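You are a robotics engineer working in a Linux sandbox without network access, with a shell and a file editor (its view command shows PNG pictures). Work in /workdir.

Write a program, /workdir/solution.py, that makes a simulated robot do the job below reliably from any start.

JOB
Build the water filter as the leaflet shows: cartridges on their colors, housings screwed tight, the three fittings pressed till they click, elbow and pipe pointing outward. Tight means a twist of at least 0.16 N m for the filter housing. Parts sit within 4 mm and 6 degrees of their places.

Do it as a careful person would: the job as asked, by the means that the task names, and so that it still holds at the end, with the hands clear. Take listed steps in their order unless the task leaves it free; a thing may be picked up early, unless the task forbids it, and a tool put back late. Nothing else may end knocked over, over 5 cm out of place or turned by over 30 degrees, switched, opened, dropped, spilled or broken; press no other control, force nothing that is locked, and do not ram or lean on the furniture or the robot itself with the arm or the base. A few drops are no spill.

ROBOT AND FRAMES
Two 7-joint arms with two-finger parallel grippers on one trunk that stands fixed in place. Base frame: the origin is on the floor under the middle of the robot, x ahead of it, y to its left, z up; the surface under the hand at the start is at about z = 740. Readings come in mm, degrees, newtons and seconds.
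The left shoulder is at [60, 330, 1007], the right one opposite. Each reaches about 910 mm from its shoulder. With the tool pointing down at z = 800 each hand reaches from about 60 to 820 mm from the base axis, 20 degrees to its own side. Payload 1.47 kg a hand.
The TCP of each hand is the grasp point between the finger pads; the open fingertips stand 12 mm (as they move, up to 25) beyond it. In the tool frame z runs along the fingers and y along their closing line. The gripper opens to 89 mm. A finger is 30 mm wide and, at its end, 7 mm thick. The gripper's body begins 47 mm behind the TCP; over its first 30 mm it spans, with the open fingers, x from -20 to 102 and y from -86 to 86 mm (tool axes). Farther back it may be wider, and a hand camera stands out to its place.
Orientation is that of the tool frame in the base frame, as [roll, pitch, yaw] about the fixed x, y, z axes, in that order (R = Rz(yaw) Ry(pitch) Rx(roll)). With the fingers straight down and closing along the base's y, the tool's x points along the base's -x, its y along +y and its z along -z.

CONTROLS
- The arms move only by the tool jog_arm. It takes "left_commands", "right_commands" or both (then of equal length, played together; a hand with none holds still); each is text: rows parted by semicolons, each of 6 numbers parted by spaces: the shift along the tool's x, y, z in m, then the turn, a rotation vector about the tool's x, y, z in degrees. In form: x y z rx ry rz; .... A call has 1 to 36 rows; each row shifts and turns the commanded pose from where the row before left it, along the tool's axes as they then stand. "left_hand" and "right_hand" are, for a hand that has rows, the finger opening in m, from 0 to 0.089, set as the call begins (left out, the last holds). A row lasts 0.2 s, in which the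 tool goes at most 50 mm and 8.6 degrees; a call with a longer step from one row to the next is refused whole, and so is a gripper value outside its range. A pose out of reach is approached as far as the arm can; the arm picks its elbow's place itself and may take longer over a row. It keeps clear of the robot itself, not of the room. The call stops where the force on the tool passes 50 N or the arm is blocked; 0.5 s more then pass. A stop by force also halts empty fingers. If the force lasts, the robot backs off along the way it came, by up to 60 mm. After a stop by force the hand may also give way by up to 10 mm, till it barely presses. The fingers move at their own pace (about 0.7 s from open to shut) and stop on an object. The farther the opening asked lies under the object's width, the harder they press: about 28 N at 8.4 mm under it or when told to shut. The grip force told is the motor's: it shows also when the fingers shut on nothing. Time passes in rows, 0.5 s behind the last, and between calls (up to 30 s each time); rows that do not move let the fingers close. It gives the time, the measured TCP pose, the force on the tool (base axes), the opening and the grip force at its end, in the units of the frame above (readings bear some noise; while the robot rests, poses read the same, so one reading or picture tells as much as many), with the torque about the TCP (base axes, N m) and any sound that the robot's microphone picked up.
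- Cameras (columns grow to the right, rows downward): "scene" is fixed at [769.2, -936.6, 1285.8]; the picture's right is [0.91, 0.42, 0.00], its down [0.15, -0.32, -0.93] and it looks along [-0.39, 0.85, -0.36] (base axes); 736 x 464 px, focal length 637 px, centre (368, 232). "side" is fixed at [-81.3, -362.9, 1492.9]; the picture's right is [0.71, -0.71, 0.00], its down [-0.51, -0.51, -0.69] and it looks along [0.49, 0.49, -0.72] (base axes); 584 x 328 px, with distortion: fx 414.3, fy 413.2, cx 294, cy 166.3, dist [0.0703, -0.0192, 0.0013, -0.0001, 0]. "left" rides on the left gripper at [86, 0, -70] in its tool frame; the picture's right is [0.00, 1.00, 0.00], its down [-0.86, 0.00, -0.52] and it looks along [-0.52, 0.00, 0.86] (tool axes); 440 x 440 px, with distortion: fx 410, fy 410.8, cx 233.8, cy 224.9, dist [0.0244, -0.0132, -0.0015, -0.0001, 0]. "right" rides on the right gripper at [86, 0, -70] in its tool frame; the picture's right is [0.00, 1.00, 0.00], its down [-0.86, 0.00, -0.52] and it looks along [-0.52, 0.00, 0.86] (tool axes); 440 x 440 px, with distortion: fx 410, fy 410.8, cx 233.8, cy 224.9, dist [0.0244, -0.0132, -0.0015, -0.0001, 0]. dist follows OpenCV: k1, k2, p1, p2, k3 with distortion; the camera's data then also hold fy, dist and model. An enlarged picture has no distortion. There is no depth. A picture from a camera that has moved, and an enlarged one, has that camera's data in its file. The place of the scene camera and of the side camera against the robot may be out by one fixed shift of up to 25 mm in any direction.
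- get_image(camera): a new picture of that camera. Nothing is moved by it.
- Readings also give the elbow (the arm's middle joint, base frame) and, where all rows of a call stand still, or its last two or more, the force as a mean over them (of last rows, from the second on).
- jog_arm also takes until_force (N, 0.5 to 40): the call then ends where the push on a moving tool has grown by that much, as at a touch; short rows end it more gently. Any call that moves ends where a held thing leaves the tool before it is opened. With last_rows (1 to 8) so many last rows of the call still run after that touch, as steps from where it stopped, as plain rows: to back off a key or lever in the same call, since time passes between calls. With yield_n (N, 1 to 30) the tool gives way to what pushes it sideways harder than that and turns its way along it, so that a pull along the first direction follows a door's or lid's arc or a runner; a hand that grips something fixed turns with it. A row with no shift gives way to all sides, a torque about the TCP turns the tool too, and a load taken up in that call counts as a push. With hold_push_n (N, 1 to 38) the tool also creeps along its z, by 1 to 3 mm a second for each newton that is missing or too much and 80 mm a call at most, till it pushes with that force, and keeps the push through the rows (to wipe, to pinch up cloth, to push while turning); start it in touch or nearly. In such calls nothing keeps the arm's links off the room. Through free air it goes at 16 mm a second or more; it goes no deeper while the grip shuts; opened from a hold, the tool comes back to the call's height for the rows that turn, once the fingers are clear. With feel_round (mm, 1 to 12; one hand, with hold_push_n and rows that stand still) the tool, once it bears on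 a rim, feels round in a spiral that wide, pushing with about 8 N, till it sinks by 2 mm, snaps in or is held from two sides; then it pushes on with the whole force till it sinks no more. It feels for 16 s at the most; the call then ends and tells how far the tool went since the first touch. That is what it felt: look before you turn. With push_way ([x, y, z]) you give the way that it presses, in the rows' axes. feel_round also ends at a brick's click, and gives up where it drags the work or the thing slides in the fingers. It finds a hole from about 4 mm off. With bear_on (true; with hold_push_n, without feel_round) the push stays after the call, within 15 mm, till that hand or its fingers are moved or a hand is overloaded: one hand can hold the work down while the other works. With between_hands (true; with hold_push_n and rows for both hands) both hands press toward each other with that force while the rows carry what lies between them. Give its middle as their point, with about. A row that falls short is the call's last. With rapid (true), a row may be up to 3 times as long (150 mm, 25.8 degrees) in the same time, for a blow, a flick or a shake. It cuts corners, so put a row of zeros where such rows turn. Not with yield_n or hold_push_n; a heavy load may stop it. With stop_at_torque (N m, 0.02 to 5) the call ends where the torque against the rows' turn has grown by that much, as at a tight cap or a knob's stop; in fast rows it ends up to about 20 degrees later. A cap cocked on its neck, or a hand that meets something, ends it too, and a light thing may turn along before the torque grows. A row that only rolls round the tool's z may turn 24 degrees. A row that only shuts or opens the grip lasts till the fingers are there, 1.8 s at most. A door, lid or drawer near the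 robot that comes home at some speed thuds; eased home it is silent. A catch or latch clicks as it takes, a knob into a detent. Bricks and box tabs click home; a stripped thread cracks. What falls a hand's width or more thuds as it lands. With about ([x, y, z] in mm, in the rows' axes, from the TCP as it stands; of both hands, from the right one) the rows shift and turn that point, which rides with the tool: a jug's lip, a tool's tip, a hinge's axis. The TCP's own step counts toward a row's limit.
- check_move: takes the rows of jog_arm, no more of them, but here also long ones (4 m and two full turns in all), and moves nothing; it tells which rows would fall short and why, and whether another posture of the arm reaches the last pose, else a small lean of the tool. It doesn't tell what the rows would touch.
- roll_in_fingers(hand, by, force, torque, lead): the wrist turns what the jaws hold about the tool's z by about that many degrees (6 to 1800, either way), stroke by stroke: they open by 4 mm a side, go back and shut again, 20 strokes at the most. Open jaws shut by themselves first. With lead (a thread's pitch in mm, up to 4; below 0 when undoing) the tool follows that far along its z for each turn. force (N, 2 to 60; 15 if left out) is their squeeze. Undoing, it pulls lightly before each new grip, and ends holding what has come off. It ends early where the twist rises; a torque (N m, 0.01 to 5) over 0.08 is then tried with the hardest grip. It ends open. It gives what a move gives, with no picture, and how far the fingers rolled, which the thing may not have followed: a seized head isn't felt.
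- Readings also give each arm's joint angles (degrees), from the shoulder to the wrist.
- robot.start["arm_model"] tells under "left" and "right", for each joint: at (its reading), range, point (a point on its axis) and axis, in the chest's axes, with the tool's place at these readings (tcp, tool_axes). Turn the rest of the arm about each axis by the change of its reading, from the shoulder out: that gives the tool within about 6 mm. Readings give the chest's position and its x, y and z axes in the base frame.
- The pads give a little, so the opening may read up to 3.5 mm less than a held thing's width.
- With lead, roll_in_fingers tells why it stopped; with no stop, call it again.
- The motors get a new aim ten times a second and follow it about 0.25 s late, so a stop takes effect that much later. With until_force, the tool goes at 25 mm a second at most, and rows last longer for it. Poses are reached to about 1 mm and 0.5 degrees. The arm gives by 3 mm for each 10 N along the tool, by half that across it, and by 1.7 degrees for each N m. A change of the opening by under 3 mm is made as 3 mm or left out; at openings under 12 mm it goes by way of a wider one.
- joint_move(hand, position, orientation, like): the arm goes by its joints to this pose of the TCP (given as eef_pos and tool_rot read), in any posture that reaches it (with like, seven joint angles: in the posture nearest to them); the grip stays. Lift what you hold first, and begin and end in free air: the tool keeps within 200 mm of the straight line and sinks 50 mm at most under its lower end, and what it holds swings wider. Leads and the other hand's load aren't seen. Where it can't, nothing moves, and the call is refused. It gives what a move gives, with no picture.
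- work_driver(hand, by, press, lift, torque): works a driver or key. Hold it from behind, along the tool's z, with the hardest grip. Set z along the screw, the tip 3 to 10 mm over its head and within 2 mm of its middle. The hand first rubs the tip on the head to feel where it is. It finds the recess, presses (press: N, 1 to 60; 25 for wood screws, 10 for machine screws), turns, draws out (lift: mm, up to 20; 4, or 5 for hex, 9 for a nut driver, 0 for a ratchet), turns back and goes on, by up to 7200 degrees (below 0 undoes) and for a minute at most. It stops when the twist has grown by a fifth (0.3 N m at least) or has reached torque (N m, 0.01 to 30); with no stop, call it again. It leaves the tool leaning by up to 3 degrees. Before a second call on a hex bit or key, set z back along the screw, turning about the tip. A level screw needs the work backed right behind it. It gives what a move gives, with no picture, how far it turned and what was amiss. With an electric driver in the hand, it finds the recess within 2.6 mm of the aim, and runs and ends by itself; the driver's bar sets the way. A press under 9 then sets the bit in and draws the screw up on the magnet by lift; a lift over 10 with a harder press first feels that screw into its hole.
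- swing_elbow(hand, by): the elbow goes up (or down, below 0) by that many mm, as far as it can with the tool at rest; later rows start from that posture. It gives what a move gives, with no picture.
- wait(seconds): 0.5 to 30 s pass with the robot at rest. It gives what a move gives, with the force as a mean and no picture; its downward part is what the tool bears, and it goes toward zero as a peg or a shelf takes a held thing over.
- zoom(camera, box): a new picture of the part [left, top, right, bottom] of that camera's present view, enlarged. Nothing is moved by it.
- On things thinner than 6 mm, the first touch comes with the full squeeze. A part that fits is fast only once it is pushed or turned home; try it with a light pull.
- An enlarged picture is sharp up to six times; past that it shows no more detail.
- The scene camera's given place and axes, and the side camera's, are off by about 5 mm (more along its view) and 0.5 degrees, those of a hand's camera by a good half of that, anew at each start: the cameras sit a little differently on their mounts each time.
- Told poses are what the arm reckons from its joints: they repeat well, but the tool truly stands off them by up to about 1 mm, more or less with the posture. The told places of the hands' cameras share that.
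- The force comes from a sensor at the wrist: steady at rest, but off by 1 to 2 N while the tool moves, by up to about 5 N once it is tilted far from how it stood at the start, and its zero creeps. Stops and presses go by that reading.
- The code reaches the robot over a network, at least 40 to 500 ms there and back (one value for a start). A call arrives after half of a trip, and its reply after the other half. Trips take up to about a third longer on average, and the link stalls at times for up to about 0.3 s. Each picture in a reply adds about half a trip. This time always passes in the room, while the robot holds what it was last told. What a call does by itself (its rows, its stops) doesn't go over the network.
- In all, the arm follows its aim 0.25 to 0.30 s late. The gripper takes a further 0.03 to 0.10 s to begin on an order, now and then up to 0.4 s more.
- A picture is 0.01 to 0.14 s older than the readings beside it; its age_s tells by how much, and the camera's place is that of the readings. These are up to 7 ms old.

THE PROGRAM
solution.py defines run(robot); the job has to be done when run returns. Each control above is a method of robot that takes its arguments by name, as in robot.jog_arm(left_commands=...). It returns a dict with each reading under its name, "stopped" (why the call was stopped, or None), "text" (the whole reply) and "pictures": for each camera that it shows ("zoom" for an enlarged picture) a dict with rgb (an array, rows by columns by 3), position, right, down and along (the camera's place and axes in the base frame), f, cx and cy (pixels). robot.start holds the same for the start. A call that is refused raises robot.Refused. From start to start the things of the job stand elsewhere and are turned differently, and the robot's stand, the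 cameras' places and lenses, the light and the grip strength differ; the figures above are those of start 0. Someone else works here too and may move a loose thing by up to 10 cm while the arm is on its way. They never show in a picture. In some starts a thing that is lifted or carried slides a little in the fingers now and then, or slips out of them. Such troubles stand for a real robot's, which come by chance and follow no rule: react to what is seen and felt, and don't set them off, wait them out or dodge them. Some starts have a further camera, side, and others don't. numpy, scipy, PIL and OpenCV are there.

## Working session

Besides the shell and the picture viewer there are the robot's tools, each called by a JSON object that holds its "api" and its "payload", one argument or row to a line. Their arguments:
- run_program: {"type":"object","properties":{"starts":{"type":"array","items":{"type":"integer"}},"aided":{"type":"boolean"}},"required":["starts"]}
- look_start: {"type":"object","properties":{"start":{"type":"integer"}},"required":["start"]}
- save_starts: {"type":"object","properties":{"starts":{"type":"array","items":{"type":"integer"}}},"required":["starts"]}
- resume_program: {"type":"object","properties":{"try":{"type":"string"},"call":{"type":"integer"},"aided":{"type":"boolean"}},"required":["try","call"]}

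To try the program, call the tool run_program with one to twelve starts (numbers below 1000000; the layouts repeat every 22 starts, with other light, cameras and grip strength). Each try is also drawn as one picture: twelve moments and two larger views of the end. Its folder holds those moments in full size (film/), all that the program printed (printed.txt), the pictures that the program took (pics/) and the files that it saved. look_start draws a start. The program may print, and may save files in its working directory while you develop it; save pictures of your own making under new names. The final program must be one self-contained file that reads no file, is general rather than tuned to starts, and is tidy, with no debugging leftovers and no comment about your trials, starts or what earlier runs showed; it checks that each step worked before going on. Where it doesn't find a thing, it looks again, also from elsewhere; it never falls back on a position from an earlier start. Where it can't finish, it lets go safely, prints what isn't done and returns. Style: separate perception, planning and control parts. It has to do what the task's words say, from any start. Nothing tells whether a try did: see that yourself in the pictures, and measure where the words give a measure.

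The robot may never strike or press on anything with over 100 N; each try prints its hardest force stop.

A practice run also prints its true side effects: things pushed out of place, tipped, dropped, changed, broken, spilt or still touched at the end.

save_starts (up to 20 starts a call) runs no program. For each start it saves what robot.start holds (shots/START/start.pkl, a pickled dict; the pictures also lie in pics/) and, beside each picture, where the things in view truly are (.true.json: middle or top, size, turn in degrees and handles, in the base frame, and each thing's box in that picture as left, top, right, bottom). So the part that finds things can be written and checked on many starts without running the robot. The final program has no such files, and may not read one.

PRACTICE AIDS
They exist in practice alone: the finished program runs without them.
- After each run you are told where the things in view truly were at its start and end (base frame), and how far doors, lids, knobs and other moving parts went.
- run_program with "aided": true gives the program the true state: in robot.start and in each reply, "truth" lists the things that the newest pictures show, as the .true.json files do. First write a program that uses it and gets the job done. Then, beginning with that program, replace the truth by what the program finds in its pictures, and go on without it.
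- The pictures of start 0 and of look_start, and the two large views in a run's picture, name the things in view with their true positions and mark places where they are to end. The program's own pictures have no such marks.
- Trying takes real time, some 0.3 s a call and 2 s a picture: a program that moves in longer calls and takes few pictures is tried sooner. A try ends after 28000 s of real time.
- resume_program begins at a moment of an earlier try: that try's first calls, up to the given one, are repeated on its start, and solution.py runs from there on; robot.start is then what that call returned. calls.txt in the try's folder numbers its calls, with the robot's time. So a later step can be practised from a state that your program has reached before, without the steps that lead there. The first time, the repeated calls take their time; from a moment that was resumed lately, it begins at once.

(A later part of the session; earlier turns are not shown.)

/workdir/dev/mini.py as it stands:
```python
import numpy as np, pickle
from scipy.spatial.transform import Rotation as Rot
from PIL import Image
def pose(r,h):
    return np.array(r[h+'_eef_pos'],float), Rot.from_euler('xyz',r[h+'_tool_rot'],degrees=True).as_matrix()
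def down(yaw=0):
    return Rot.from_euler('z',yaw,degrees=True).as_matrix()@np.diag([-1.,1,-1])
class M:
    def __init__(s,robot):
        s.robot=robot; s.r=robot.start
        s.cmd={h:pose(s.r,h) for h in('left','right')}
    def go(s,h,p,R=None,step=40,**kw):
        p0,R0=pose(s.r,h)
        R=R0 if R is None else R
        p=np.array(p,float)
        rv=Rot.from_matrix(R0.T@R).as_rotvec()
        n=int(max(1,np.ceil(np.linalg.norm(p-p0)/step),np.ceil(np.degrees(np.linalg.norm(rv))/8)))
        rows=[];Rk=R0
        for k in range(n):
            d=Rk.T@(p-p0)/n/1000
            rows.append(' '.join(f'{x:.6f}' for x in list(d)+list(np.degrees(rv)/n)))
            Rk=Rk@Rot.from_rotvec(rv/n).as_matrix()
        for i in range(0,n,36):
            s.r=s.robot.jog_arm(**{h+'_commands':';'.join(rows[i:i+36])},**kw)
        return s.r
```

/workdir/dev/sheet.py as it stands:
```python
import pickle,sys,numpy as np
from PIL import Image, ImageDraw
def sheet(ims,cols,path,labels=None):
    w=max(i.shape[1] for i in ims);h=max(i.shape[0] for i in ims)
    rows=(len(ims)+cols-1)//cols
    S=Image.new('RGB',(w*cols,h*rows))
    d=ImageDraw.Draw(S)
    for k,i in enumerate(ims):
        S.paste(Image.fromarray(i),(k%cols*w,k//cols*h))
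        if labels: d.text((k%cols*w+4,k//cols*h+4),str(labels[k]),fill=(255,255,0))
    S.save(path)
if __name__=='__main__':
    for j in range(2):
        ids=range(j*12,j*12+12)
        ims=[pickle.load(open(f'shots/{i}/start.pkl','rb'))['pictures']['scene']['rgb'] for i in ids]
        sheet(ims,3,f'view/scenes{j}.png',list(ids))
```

View /workdir/view/a.png

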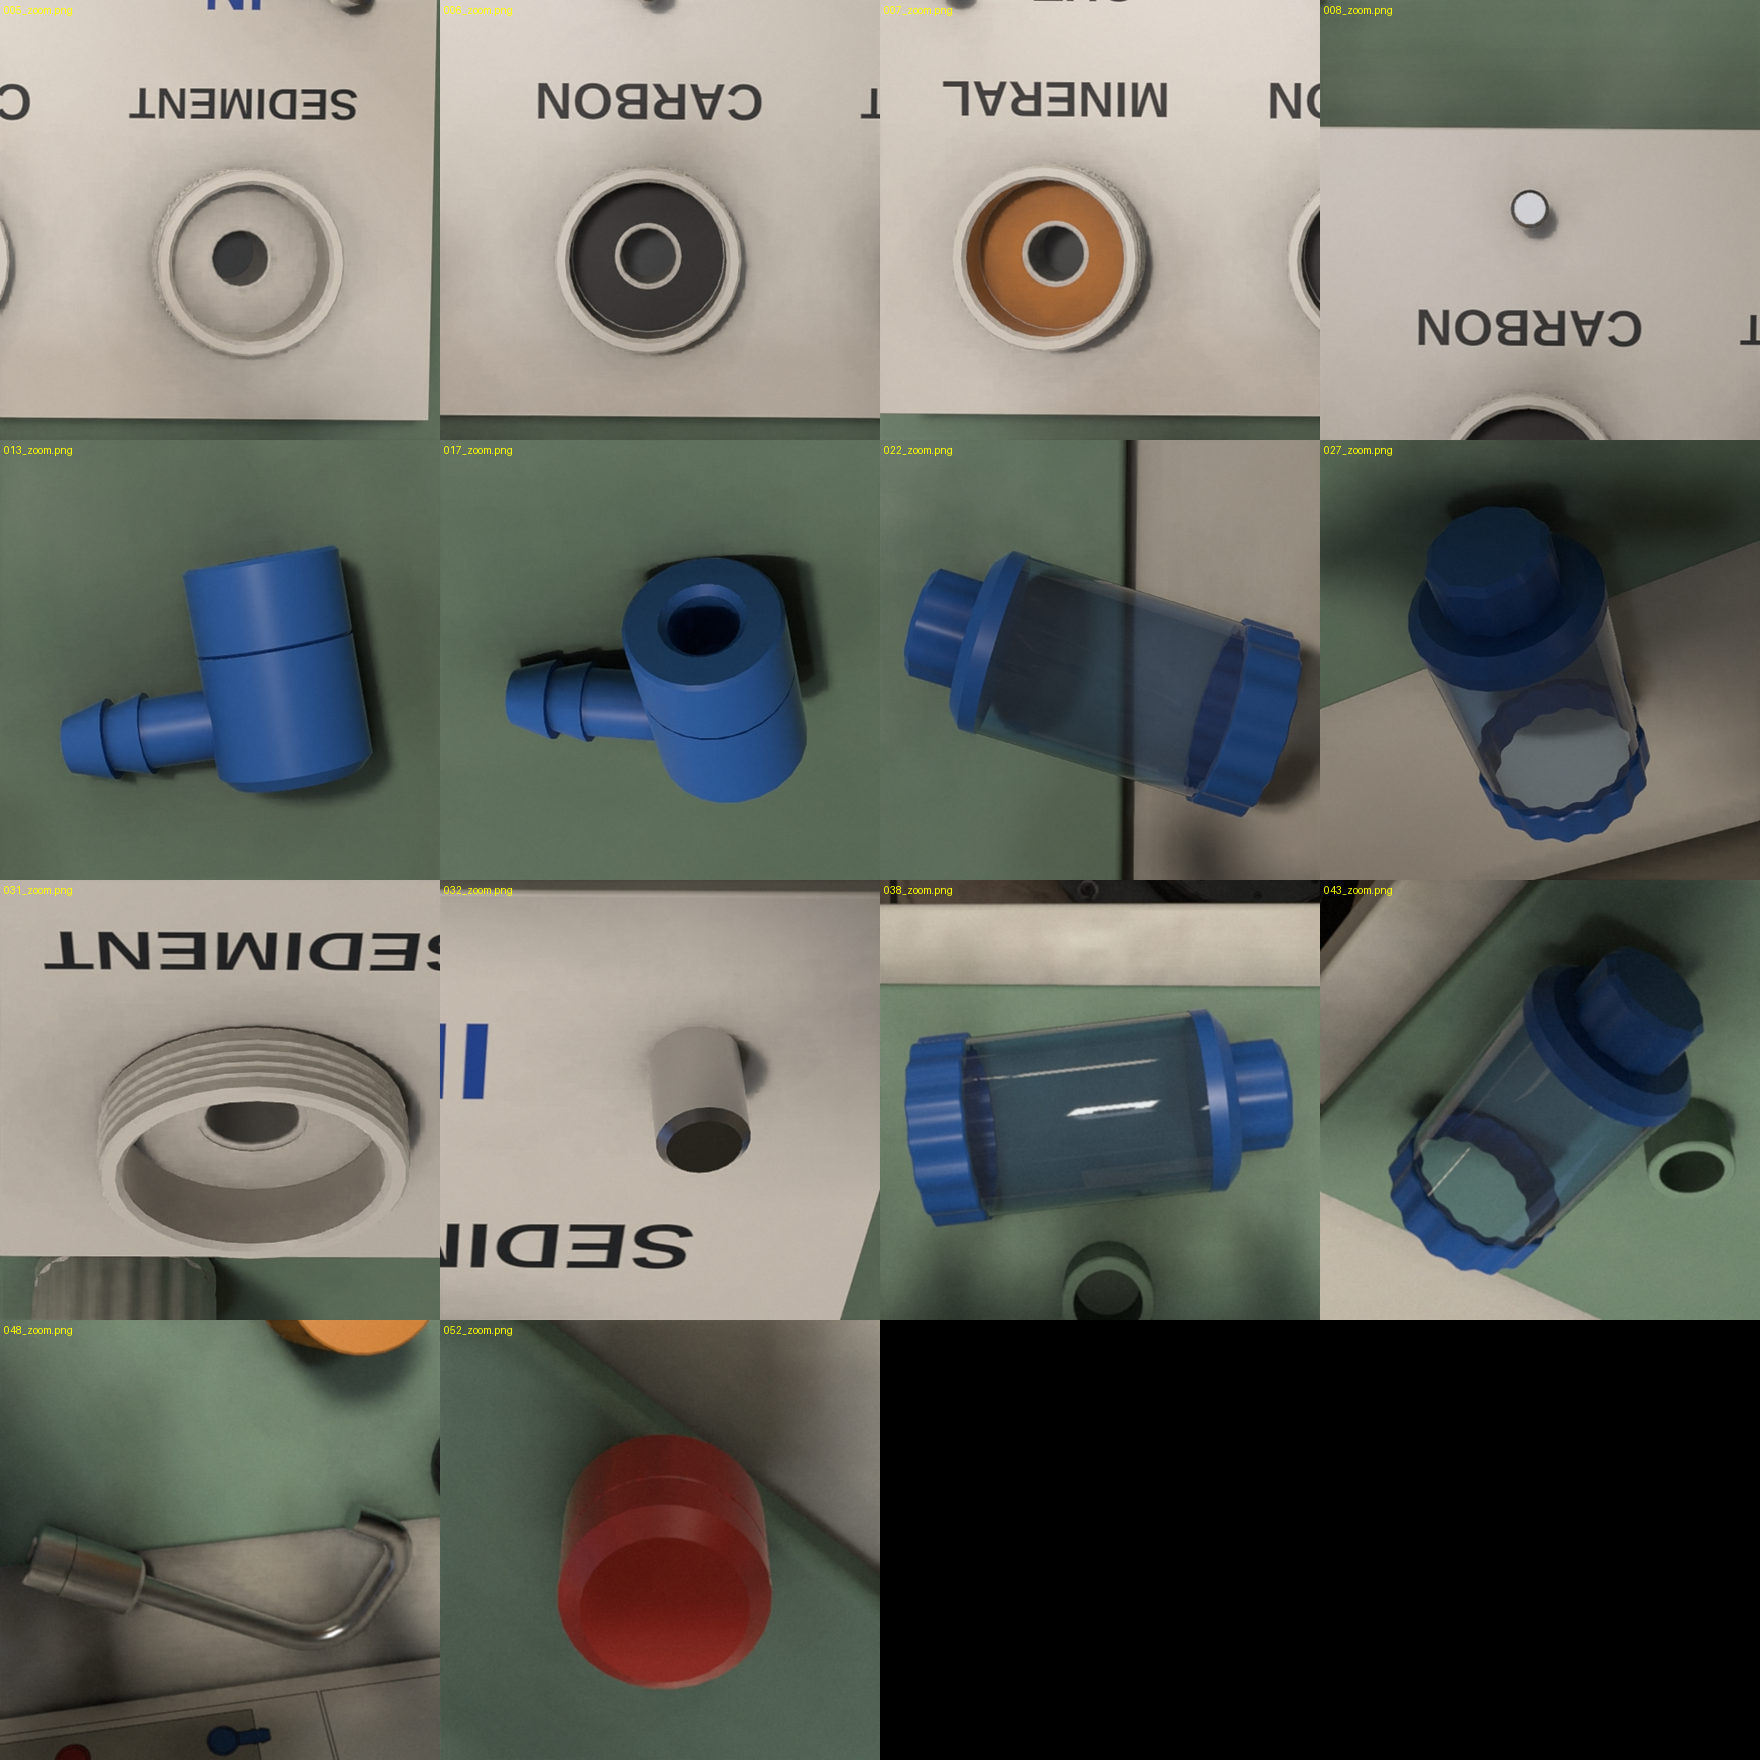

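```bash
cd /workdir
cat dev/mini.py > solution.py; cat >> solution.py <<'E'
import time
def proj(pic,P):
    d=np.array(P,float)-pic['position']
    z=d@pic['along']
    return pic['cx']+pic['f']*(d@pic['right'])/z, pic['cy']+pic['f']*(d@pic['down'])/z, z
LOG=[]
def log(tag,r):
    LOG.append((tag,{k:v for k,v in r.items() if k!='truth'}))
def shot(robot,cam,pic,P,half,tag):
    u,v,z=proj(pic,P); s=half*pic['f']/z; H,W=pic['rgb'].shape[:2]
    r=robot.zoom(camera=cam,box=[max(0,int(u-s)),max(0,int(v-s)),min(W,int(u+s)),min(H,int(v+s))])
    log(tag,r)
def run(robot):
    m=M(robot); log('start',robot.start)
    sc=robot.start['pictures']['scene']
    m.go('left',[400,450,1100])
    P=np.array([400,-300,860.])
    view=P-sc['position']; az=np.degrees(np.arctan2(view[1],view[0]))
    def rot(a,b): return Rot.from_euler('z',a,degrees=True).as_matrix()@Rot.from_euler('y',b,degrees=True).as_matrix()
    def jm(h,p,R,like=None):
        t=time.time()
        kw={} if like is None else dict(like=like)
        m.r=robot.joint_move(hand=h,position=list(map(float,p)),orientation=list(map(float,Rot.from_matrix(R).as_euler('xyz',degrees=True))),**kw)
        print('JM',time.time()-t,m.r['text'][:0],m.r['time_s'],m.r[h+'_eef_pos'],m.r[h+'_tool_rot'],m.r[h+'_joint angles'],m.r['stopped'])
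        log('jm',m.r)
    P=np.array([400,-280,930.])
    jm('right',P,down(az))
    print(m.r['text'])
    for o in (0.089,0.06,0.03,0.0):
        m.r=robot.jog_arm(right_commands='0 0 0 0 0 0;0 0 0 0 0 0',right_hand=o)
        print(o,m.r['right_opening'],m.r['right_gripper_force'],m.r['time_s'])
        shot(robot,'scene',sc,P+[0,0,60],110,'front%g'%o)
        log('own%g'%o,robot.get_image(camera='right'))
    jm('right',P,down(az+90))
    shot(robot,'scene',sc,P+[0,0,60],110,'side')
    shot(robot,'scene',sc,P+[0,0,160],200,'side2')
    m.r=robot.jog_arm(right_commands='0 0 0 0 0 0',right_hand=0.089)
    shot(robot,'scene',sc,P+[0,0,60],110,'side3')
    log('scene',robot.get_image(camera='scene'))
    jm('right',[400,-300,1050],down(180),like=[0,-20,0,100,0,90,0])
    for p,R in (([600,-300,1000],down(180)),([500,0,1000],down(150)),([300,-100,950],down(200)),([450,-300,1000],rot(0,-40)@down(180)),([450,-300,1000],rot(90,-40)@down(180)),([350,-300,1000],rot(170,-40)@down(180)),([400,-300,1050],down(180))):
        log('jog0',m.r)
        t=time.time();m.go('right',p,R);log('jog1',m.r)
        print(time.time()-t,m.r['time_s'],m.r['right_eef_pos'],m.r['right_tool_rot'],m.r['right_joint angles'],m.r['stopped'],m.r['right_contact_force'])
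        m.r=robot.wait(seconds=0.5); print('   ',m.r['right_eef_pos'],m.r['right_contact_force'])
    r=robot.check_move(right_commands='0.5 0 0 0 0 0');print({k:v for k,v in r.items()})
    r=robot.check_move(right_commands='0.05 0 0 0 0 0');print({k:v for k,v in r.items()})
    for p in ([500,-100,1000],[500,-100,1000]):
        jm('right',p,down(0),like=[30,0,0,100,0,90,-150]); jm('right',p,down(-10),like=[30,0,0,100,0,90,150])
    try: jm('right',[900,-100,1000],down(0))
    except robot.Refused as e: print('refused',e)
    pickle.dump(LOG,open('log.pkl','wb'))
E
```

```text
(no output)
```

{"api": "run_program", "payload": {
  "starts": [0]
}}

```text
start 0: the program ran to its end; ended at 71 s after 42 calls; force stops 0; side effects: none; picture: runs/005_start0/film.png
truly, at the start (base frame, mm): water filter base middle [402.0, 130.0, 774.0], turned -90.0 degrees; riser tube middle [540.0, -76.0, 786.0], turned -90.0 degrees; white sediment cartridge middle [534.0, 192.0, 792.0], turned -167.0 degrees; riser tube middle [470.0, -76.0, 786.0], turned -90.0 degrees; black carbon cartridge middle [579.0, 126.0, 792.0], turned -176.0 degrees; riser tube middle [400.0, -75.0, 786.0], turned -90.0 degrees; orange mineral cartridge middle [508.0, 71.0, 792.0], turned -15.0 degrees; filter housing middle [553.0, 500.0, 780.0], turned -16.0 degrees; filter housing middle [388.0, 539.0, 780.0], turned -17.0 degrees; filter housing middle [306.0, -171.0, 780.0], turned -173.0 degrees; inlet elbow middle [476.0, 349.0, 762.0], turned 100.0 degrees; red flow knob middle [276.0, 58.0, 764.0], turned -122.0 degrees; outlet pipe middle [597.0, 30.0, 760.0], turned 148.0 degrees; green kit board middle [432.0, 130.0, 757.0], turned -90.0 degrees; water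 filter leaflet middle [750.0, 61.0, 873.0], turned -88.0 degrees
truly, at the end (base frame, mm): water filter base middle [402.0, 130.0, 774.0], turned -90.0 degrees; riser tube middle [540.0, -76.0, 786.0], turned -90.0 degrees; white sediment cartridge middle [534.0, 192.0, 792.0], turned -167.0 degrees; riser tube middle [470.0, -76.0, 786.0], turned -90.0 degrees; black carbon cartridge middle [579.0, 126.0, 792.0], turned -176.0 degrees; riser tube middle [400.0, -75.0, 786.0], turned -90.0 degrees; orange mineral cartridge middle [508.0, 71.0, 792.0], turned -15.0 degrees; filter housing middle [553.0, 500.0, 780.0], turned -16.0 degrees; filter housing middle [388.0, 539.0, 780.0], turned -17.0 degrees; filter housing middle [306.0, -171.0, 780.0], turned -173.0 degrees; inlet elbow middle [476.0, 349.0, 762.0], turned 100.0 degrees; red flow knob middle [276.0, 58.0, 764.0], turned -122.0 degrees; outlet pipe middle [597.0, 30.0, 760.0], turned 148.0 degrees; water filter leaflet middle [750.0, 61.0, 873.0], turned -88.0 degrees; green kit board middle [432.0, 130.0, 757.0], turned -90.0 degrees
.03 30.1 0.0 10.4
0.0 0.0 22.3 12.0
JM 1.6355705261230469  14.2 [400.0, -279.6, 929.9] [179.9, 0.2, 30.2] [0.7, -22.2, 7.4, 144.9, 3.1, 57.3, -24.3] None
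JM 0.8339376449584961  17.4 [399.9, -300.7, 1050.6] [-179.8, 0.1, 0.0] [1.5, -26.9, 2.6, 128.7, 1.4, 78.2, 3.5] None
1.0585782527923584 19.4 [600.2, -299.4, 999.2] [180.0, 0.0, 0.1] [0.9, 12.7, 2.6, 95.8, -0.7, 71.4, 3.5] None [-0.3, 0.0, -0.4]
    [600.4, -299.5, 999.7] [-0.1, -0.1, 0.0]
1.2417778968811035 22.8 [500.7, 0.3, 999.5] [179.7, -0.1, -30.3] [24.9, 15.2, 13.9, 92.8, -4.0, 72.7, 69.8] None [-0.3, 0.0, -0.1]
    [500.6, 0.2, 999.5] [0.0, -0.2, -0.1]
1.1959202289581299 26.0 [300.2, -100.7, 950.0] [-180.0, -0.3, 20.2] [28.9, -27.0, 13.5, 144.9, 6.8, 61.4, 17.6] None [-0.1, 0.1, -0.1]
    [300.6, -100.4, 950.2] [0.0, 0.1, 0.0]
1.2342827320098877 29.3 [450.2, -300.0, 999.5] [-179.8, -39.7, 0.2] [5.2, -41.4, -1.0, 164.0, -9.9, 17.9, 12.3] None [1.7, 1.8, 0.2]
    [450.1, -299.6, 999.5] [1.8, 1.6, 0.4]
1.7435400485992432 33.4 [450.5, -300.3, 999.6] [179.6, -40.0, 89.9] [69.6, -49.9, -70.6, 131.0, -7.1, 64.9, -81.2] None [-0.1, 3.9, -0.7]
    [450.4, -300.1, 999.6] [-0.3, 3.6, -0.8]
1.783752202987671 37.3 [349.9, -300.8, 1000.3] [179.9, -40.3, 170.2] [101.0, -54.6, -75.8, 113.6, -20.8, 113.2, -126.2] None [-2.9, 0.2, 0.2]
    [349.9, -300.7, 1000.5] [-3.1, -0.1, 0.3]
2.960481882095337 43.4 [399.4, -299.4, 1050.6] [179.8, -0.1, -0.2] [35.3, -30.1, -23.4, 128.6, -11.9, 79.5, 17.1] None [0.0, 0.3, 0.0]
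    [399.4, -299.4, 1050.5] [-0.1, 0.1, -0.1]
{'stopped': None, 'text': 'right hand would fall short: row 1 (row 1: the arm is stretched; short by 184.0 mm and 0.0 degrees; no clear posture reaches the last pose from here)', 'right hand would fall short': 'row 1 (row 1: the arm is stretched; short by 184.0 mm and 0.0 degrees; no clear posture reaches the last pose from here)', 'pictures': {}}
{'stopped': None, 'text': 'every row is in reach', 'every row is in reach': '', 'pictures': {}}
JM 2.538020610809326  48.7 [499.8, -99.6, 999.4] [179.9, 0.0, -179.9] [19.2, 4.0, 8.7, 106.9, -0.5, 69.1, -152.0] None
JM 4.487441301345825  56.0 [500.6, -99.9, 999.9] [-180.0, 0.1, 170.0] [93.8, 66.4, -108.8, 101.4, 62.6, 102.0, 175.5] None
JM 4.467632055282593  63.8 [500.0, -99.7, 1000.7] [-180.0, 0.2, -179.8] [19.9, 3.9, 8.0, 106.8, -0.6, 69.2, -152.1] None
JM 4.243537425994873  70.9 [500.0, -100.4, 999.7] [179.9, 0.0, 169.8] [93.7, 66.7, -109.0, 101.5, 62.8, 102.3, 175.5] None
refused it found no way there; nothing moved
```

```bash
cd /workdir; d=$(ls -d runs/* | tail -1); ls $d; head -c 3500 $d/printed.txt
```

```text
calls.txt
film
film.png
log.pkl
pics
printed.txt
solution.py
JM 2.8008244037628174  6.1 [399.8, -279.9, 929.8] [179.9, 0.1, -60.2] [-59.6, -46.0, 58.7, 142.1, 40.4, 71.6, 34.2] None
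time_s: 6.1
left_eef_pos: [400.5, 449.8, 1099.7]
left_tool_rot: [180.0, 0.0, -179.9]
left_contact_force: [0.3, 0.1, 0.0]
left_torque: [-0.02, 0.04, 0.01]
left_opening: 89.0
left_gripper_force: 0.1
left_joint angles: [43.1, -35.7, -43.8, 115.8, -23.8, 91.4, -175.3]
left_elbow: [-17.0, 452.0, 1267.1]
right_eef_pos: [399.8, -279.9, 929.8]
right_tool_rot: [179.9, 0.1, -60.2]
right_contact_force: [-0.1, -0.1, -0.3]
right_torque: [0.03, -0.01, 0.0]
right_opening: 89.0
right_gripper_force: 0.0
right_joint angles: [-59.6, -46.0, 58.7, 142.1, 40.4, 71.6, 34.2]
right_elbow: [2.1, -142.0, 1230.0]
chest position: [0.3, -0.2, 1007.0]
chest axes: [[1.0, 0.0, 0.0], [0.0, 1.0, 0.0], [0.0, 0.0, 1.0]]
0.089 89.0 0.1 7.1
0.06 60.2 0.1 8.7
0.03 30.1 0.0 10.4
0.0 0.0 22.3 12.0
JM 1.6355705261230469  14.2 [400.0, -279.6, 929.9] [179.9, 0.2, 30.2] [0.7, -22.2, 7.4, 144.9, 3.1, 57.3, -24.3] None
JM 0.8339376449584961  17.4 [399.9, -300.7, 1050.6] [-179.8, 0.1, 0.0] [1.5, -26.9, 2.6, 128.7, 1.4, 78.2, 3.5] None
1.0585782527923584 19.4 [600.2, -299.4, 999.2] [180.0, 0.0, 0.1] [0.9, 12.7, 2.6, 95.8, -0.7, 71.4, 3.5] None [-0.3, 0.0, -0.4]
    [600.4, -299.5, 999.7] [-0.1, -0.1, 0.0]
1.2417778968811035 22.8 [500.7, 0.3, 999.5] [179.7, -0.1, -30.3] [24.9, 15.2, 13.9, 92.8, -4.0, 72.7, 69.8] None [-0.3, 0.0, -0.1]
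    [500.6, 0.2, 999.5] [0.0, -0.2, -0.1]
1.1959202289581299 26.0 [300.2, -100.7, 950.0] [-180.0, -0.3, 20.2] [28.9, -27.0, 13.5, 144.9, 6.8, 61.4, 17.6] None [-0.1, 0.1, -0.1]
    [300.6, -100.4, 950.2] [0.0, 0.1, 0.0]
1.2342827320098877 29.3 [450.2, -300.0, 999.5] [-179.8, -39.7, 0.2] [5.2, -41.4, -1.0, 164.0, -9.9, 17.9, 12.3] None [1.7, 1.8, 0.2]
    [450.1, -299.6, 999.5] [1.8, 1.6, 0.4]
1.7435400485992432 33.4 [450.5, -300.3, 999.6] [179.6, -40.0, 89.9] [69.6, -49.9, -70.6, 131.0, -7.1, 64.9, -81.2] None [-0.1, 3.9, -0.7]
    [450.4, -300.1, 999.6] [-0.3, 3.6, -0.8]
1.783752202987671 37.3 [349.9, -300.8, 1000.3] [179.9, -40.3, 170.2] [101.0, -54.6, -75.8, 113.6, -20.8, 113.2, -126.2] None [-2.9, 0.2, 0.2]
    [349.9, -300.7, 1000.5] [-3.1, -0.1, 0.3]
2.960481882095337 43.4 [399.4, -299.4, 1050.6] [179.8, -0.1, -0.2] [35.3, -30.1, -23.4, 128.6, -11.9, 79.5, 17.1] None [0.0, 0.3, 0.0]
    [399.4, -299.4, 1050.5] [-0.1, 0.1, -0.1]
{'stopped': None, 'text': 'right hand would fall short: row 1 (row 1: the arm is stretched; short by 184.0 mm and 0.0 degrees; no clear posture reaches the last pose from here)', 'right hand would fall short': 'row 1 (row 1: the arm is stretched; short by 184.0 mm and 0.0 degrees; no clear posture reaches the last pose from here)', 'pictures': {}}
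{'stopped': None, 'text': 'every row is in reach', 'every row is in reach': '', 'pictures': {}}
JM 2.538020610809326  48.7 [499.8, -99.6, 999.4] [179.9, 0.0, -179.9] [19.2, 4.0, 8.7, 106.9, -0.5, 69.1, -152.0] None
JM 4.487441301345825  56.0 [500.6, -99.9, 999.9] [-180.0, 0.1, 170.0] [93.8, 66.4, -108.8, 101.4, 62.6, 102.0, 175.5] None
JM 4.467632055282593  63.8 [500.0, -99.7, 1000.7] [-180.0, 0.2, -179.8] [19.9, 3.9, 8.0, 106.8, -0.6, 69.2, -152.1] None
JM 4.243537425994873  70.9 [500.0, -100.4, 999.7] [179.9, 0.0, 169.8] [93.7, 66.7, -109.0, 101.5, 62.8, 102.3, 175.5] None
refused it found no way there; nothing moved
```

```bash
cd /workdir; cat > dev/grip_view.py <<'E'
import sys; sys.path.insert(0,'dev')
from sheet import *
from mini import *
import cv2
L=pickle.load(open('runs/005_start0/log.pkl','rb'))
ims=[]
last=None
for tag,r in L:
    if 'right_eef_pos' in r: last=r
    if tag in('front0.089','front0.03','front0','side','side2','side3'):
        pic=r['pictures']['zoom']; p,R=pose(last,'right')
        # rectify onto the tool plane facing the camera
        ax=1 if tag.startswith('front') else 0
        s=2.5
        u=np.arange(-130,130,1/s); v=np.arange(-230 if tag!='side2' else -300,40,1/s)[:int(270*s)]
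        U,V=np.meshgrid(u,v)
        P=p+U[...,None]*R[:,ax]+V[...,None]*R[:,2]
        d=P-pic['position']; z=d@pic['along']
        X=pic['cx']+pic['f']*(d@pic['right'])/z; Y=pic['cy']+pic['f']*(d@pic['down'])/z
        im=cv2.remap(pic['rgb'],X.astype('f4'),Y.astype('f4'),cv2.INTER_CUBIC)
        im=(255*(im/255.)**0.6).astype('u1')
        for a in range(-120,130,20):
            x=int((a-u[0])*s); cv2.line(im,(x,0),(x,6),(255,255,0),1); cv2.putText(im,str(a),(x-10,18),0,0.35,(255,255,0))
            for b in range(-300,40,20): cv2.circle(im,(x,int((b-v[0])*s)),1,(255,0,0),-1)
        for b in range(-300,40,20): cv2.putText(im,str(b),(0,int((b-v[0])*s)+3),0,0.35,(255,255,0))
        ims.append(im)
sheet(ims,3,'view/a.png')
sheet([r['pictures']['right']['rgb'] for t,r in L if t.startswith('own')],4,'view/b.png')
E
python3 dev/grip_view.py
```

```text
(no output)
```

View /workdir/view/a.png

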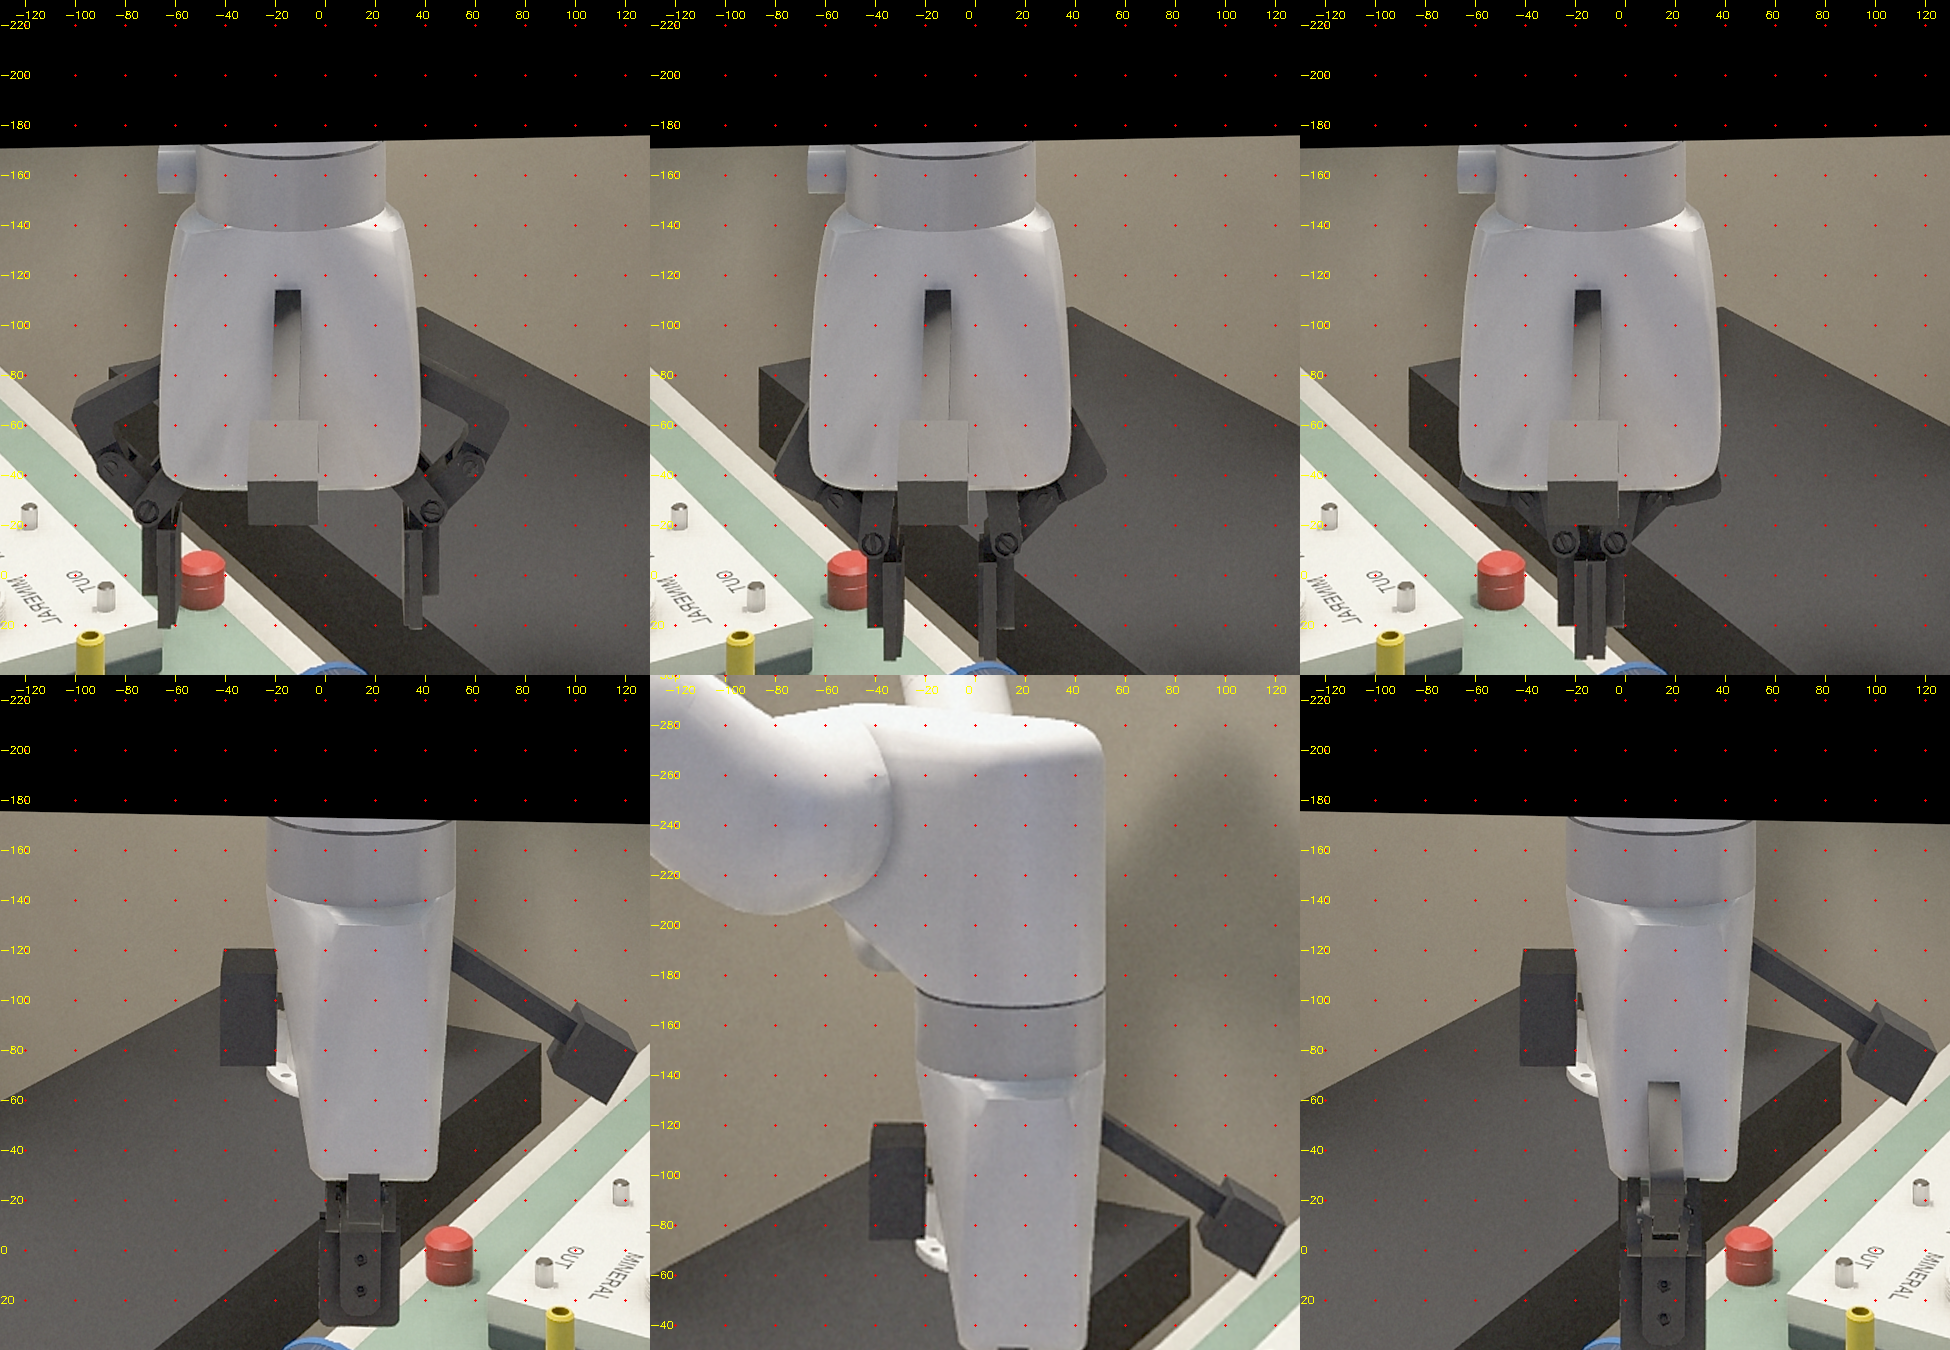

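View /workdir/view/b.png

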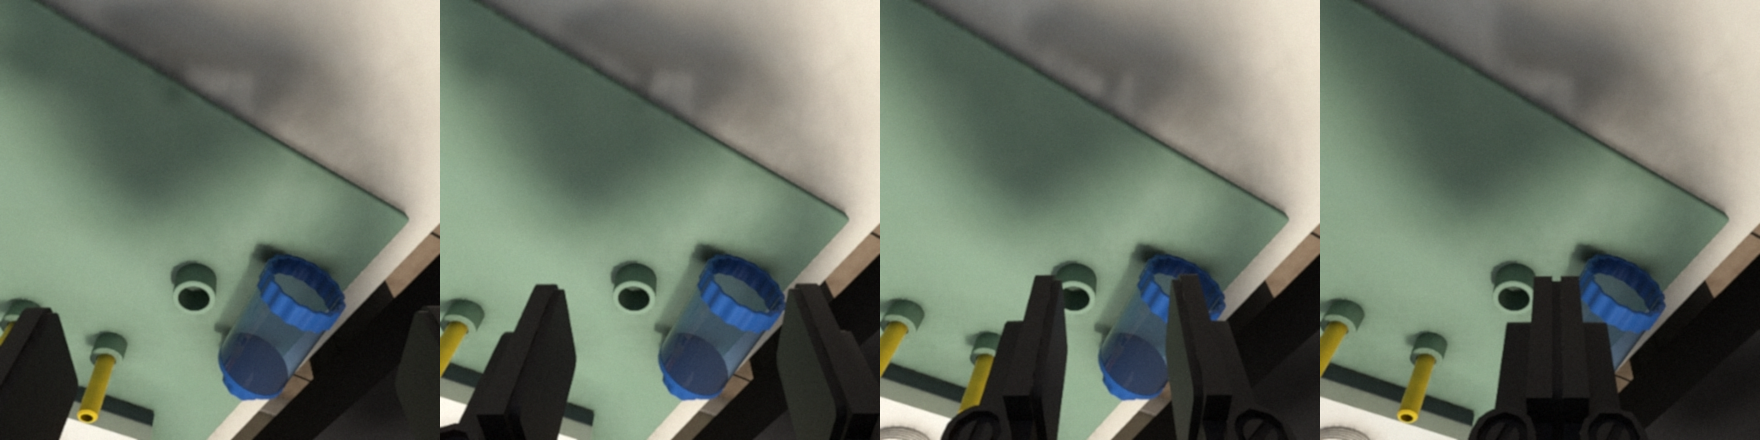

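```bash
cd /workdir; cat > dev/meas.py <<'E'
import sys; sys.path.insert(0,'dev')
from sheet import *
import cv2,json
def load(f):
    j=json.load(open(f+'.json')); j={k:np.array(v) if isinstance(v,list) else v for k,v in j.items()}
    j['rgb']=np.array(Image.open(f+'.png').convert('RGB')); return j
def rect(pic,o,ex,ey,ur,vr,s,g=5):
    u=np.arange(*ur,1/s); v=np.arange(*vr,1/s)
    U,V=np.meshgrid(u,v)
    P=np.array(o)+U[...,None]*np.array(ex)+V[...,None]*np.array(ey)
    d=P-pic['position']; z=d@pic['along']
    X=pic['cx']-.5+pic['f']*(d@pic['right'])/z; Y=pic['cy']-.5+pic['f']*(d@pic['down'])/z
    im=cv2.remap(pic['rgb'],X.astype('f4'),Y.astype('f4'),cv2.INTER_CUBIC)
    im=(255*(im/255.)**0.7).astype('u1')
    for a in range(-200,200,g):
        x=int(round((a-u[0])*s))
        if a%(2*g)==0: cv2.putText(im,str(a),(x-10,12),0,0.38,(255,255,0)); cv2.putText(im,str(a),(0,int((a-v[0])*s)+3),0,0.38,(255,255,0))
        for b in range(-200,200,g): cv2.circle(im,(x,int(round((b-v[0])*s))),1,(255,0,0),-1)
    return im
if __name__=='__main__':
    d='runs/004_start0/pics/'
    c=lambda a:np.array([np.cos(np.radians(a)),np.sin(np.radians(a)),0])
    ims=[rect(load(d+'013_zoom'),[476,349,764],c(100),c(10),(-35,35),(-28,28),11),
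     rect(load(d+'038_zoom'),[306,-171,780.5],c(97),c(7),(-64,64),(-45,45),6),
     rect(load(d+'048_zoom'),[597,30,757],c(78),c(-12),(-80,80),(-55,55),4.8),
     rect(load(d+'006_zoom'),[422,130,797],c(90),c(0),(-35,35),(-28,28),11)]
    sheet(ims,2,'view/a.png')
E
python3 dev/meas.py
```

```text
(no output)
```

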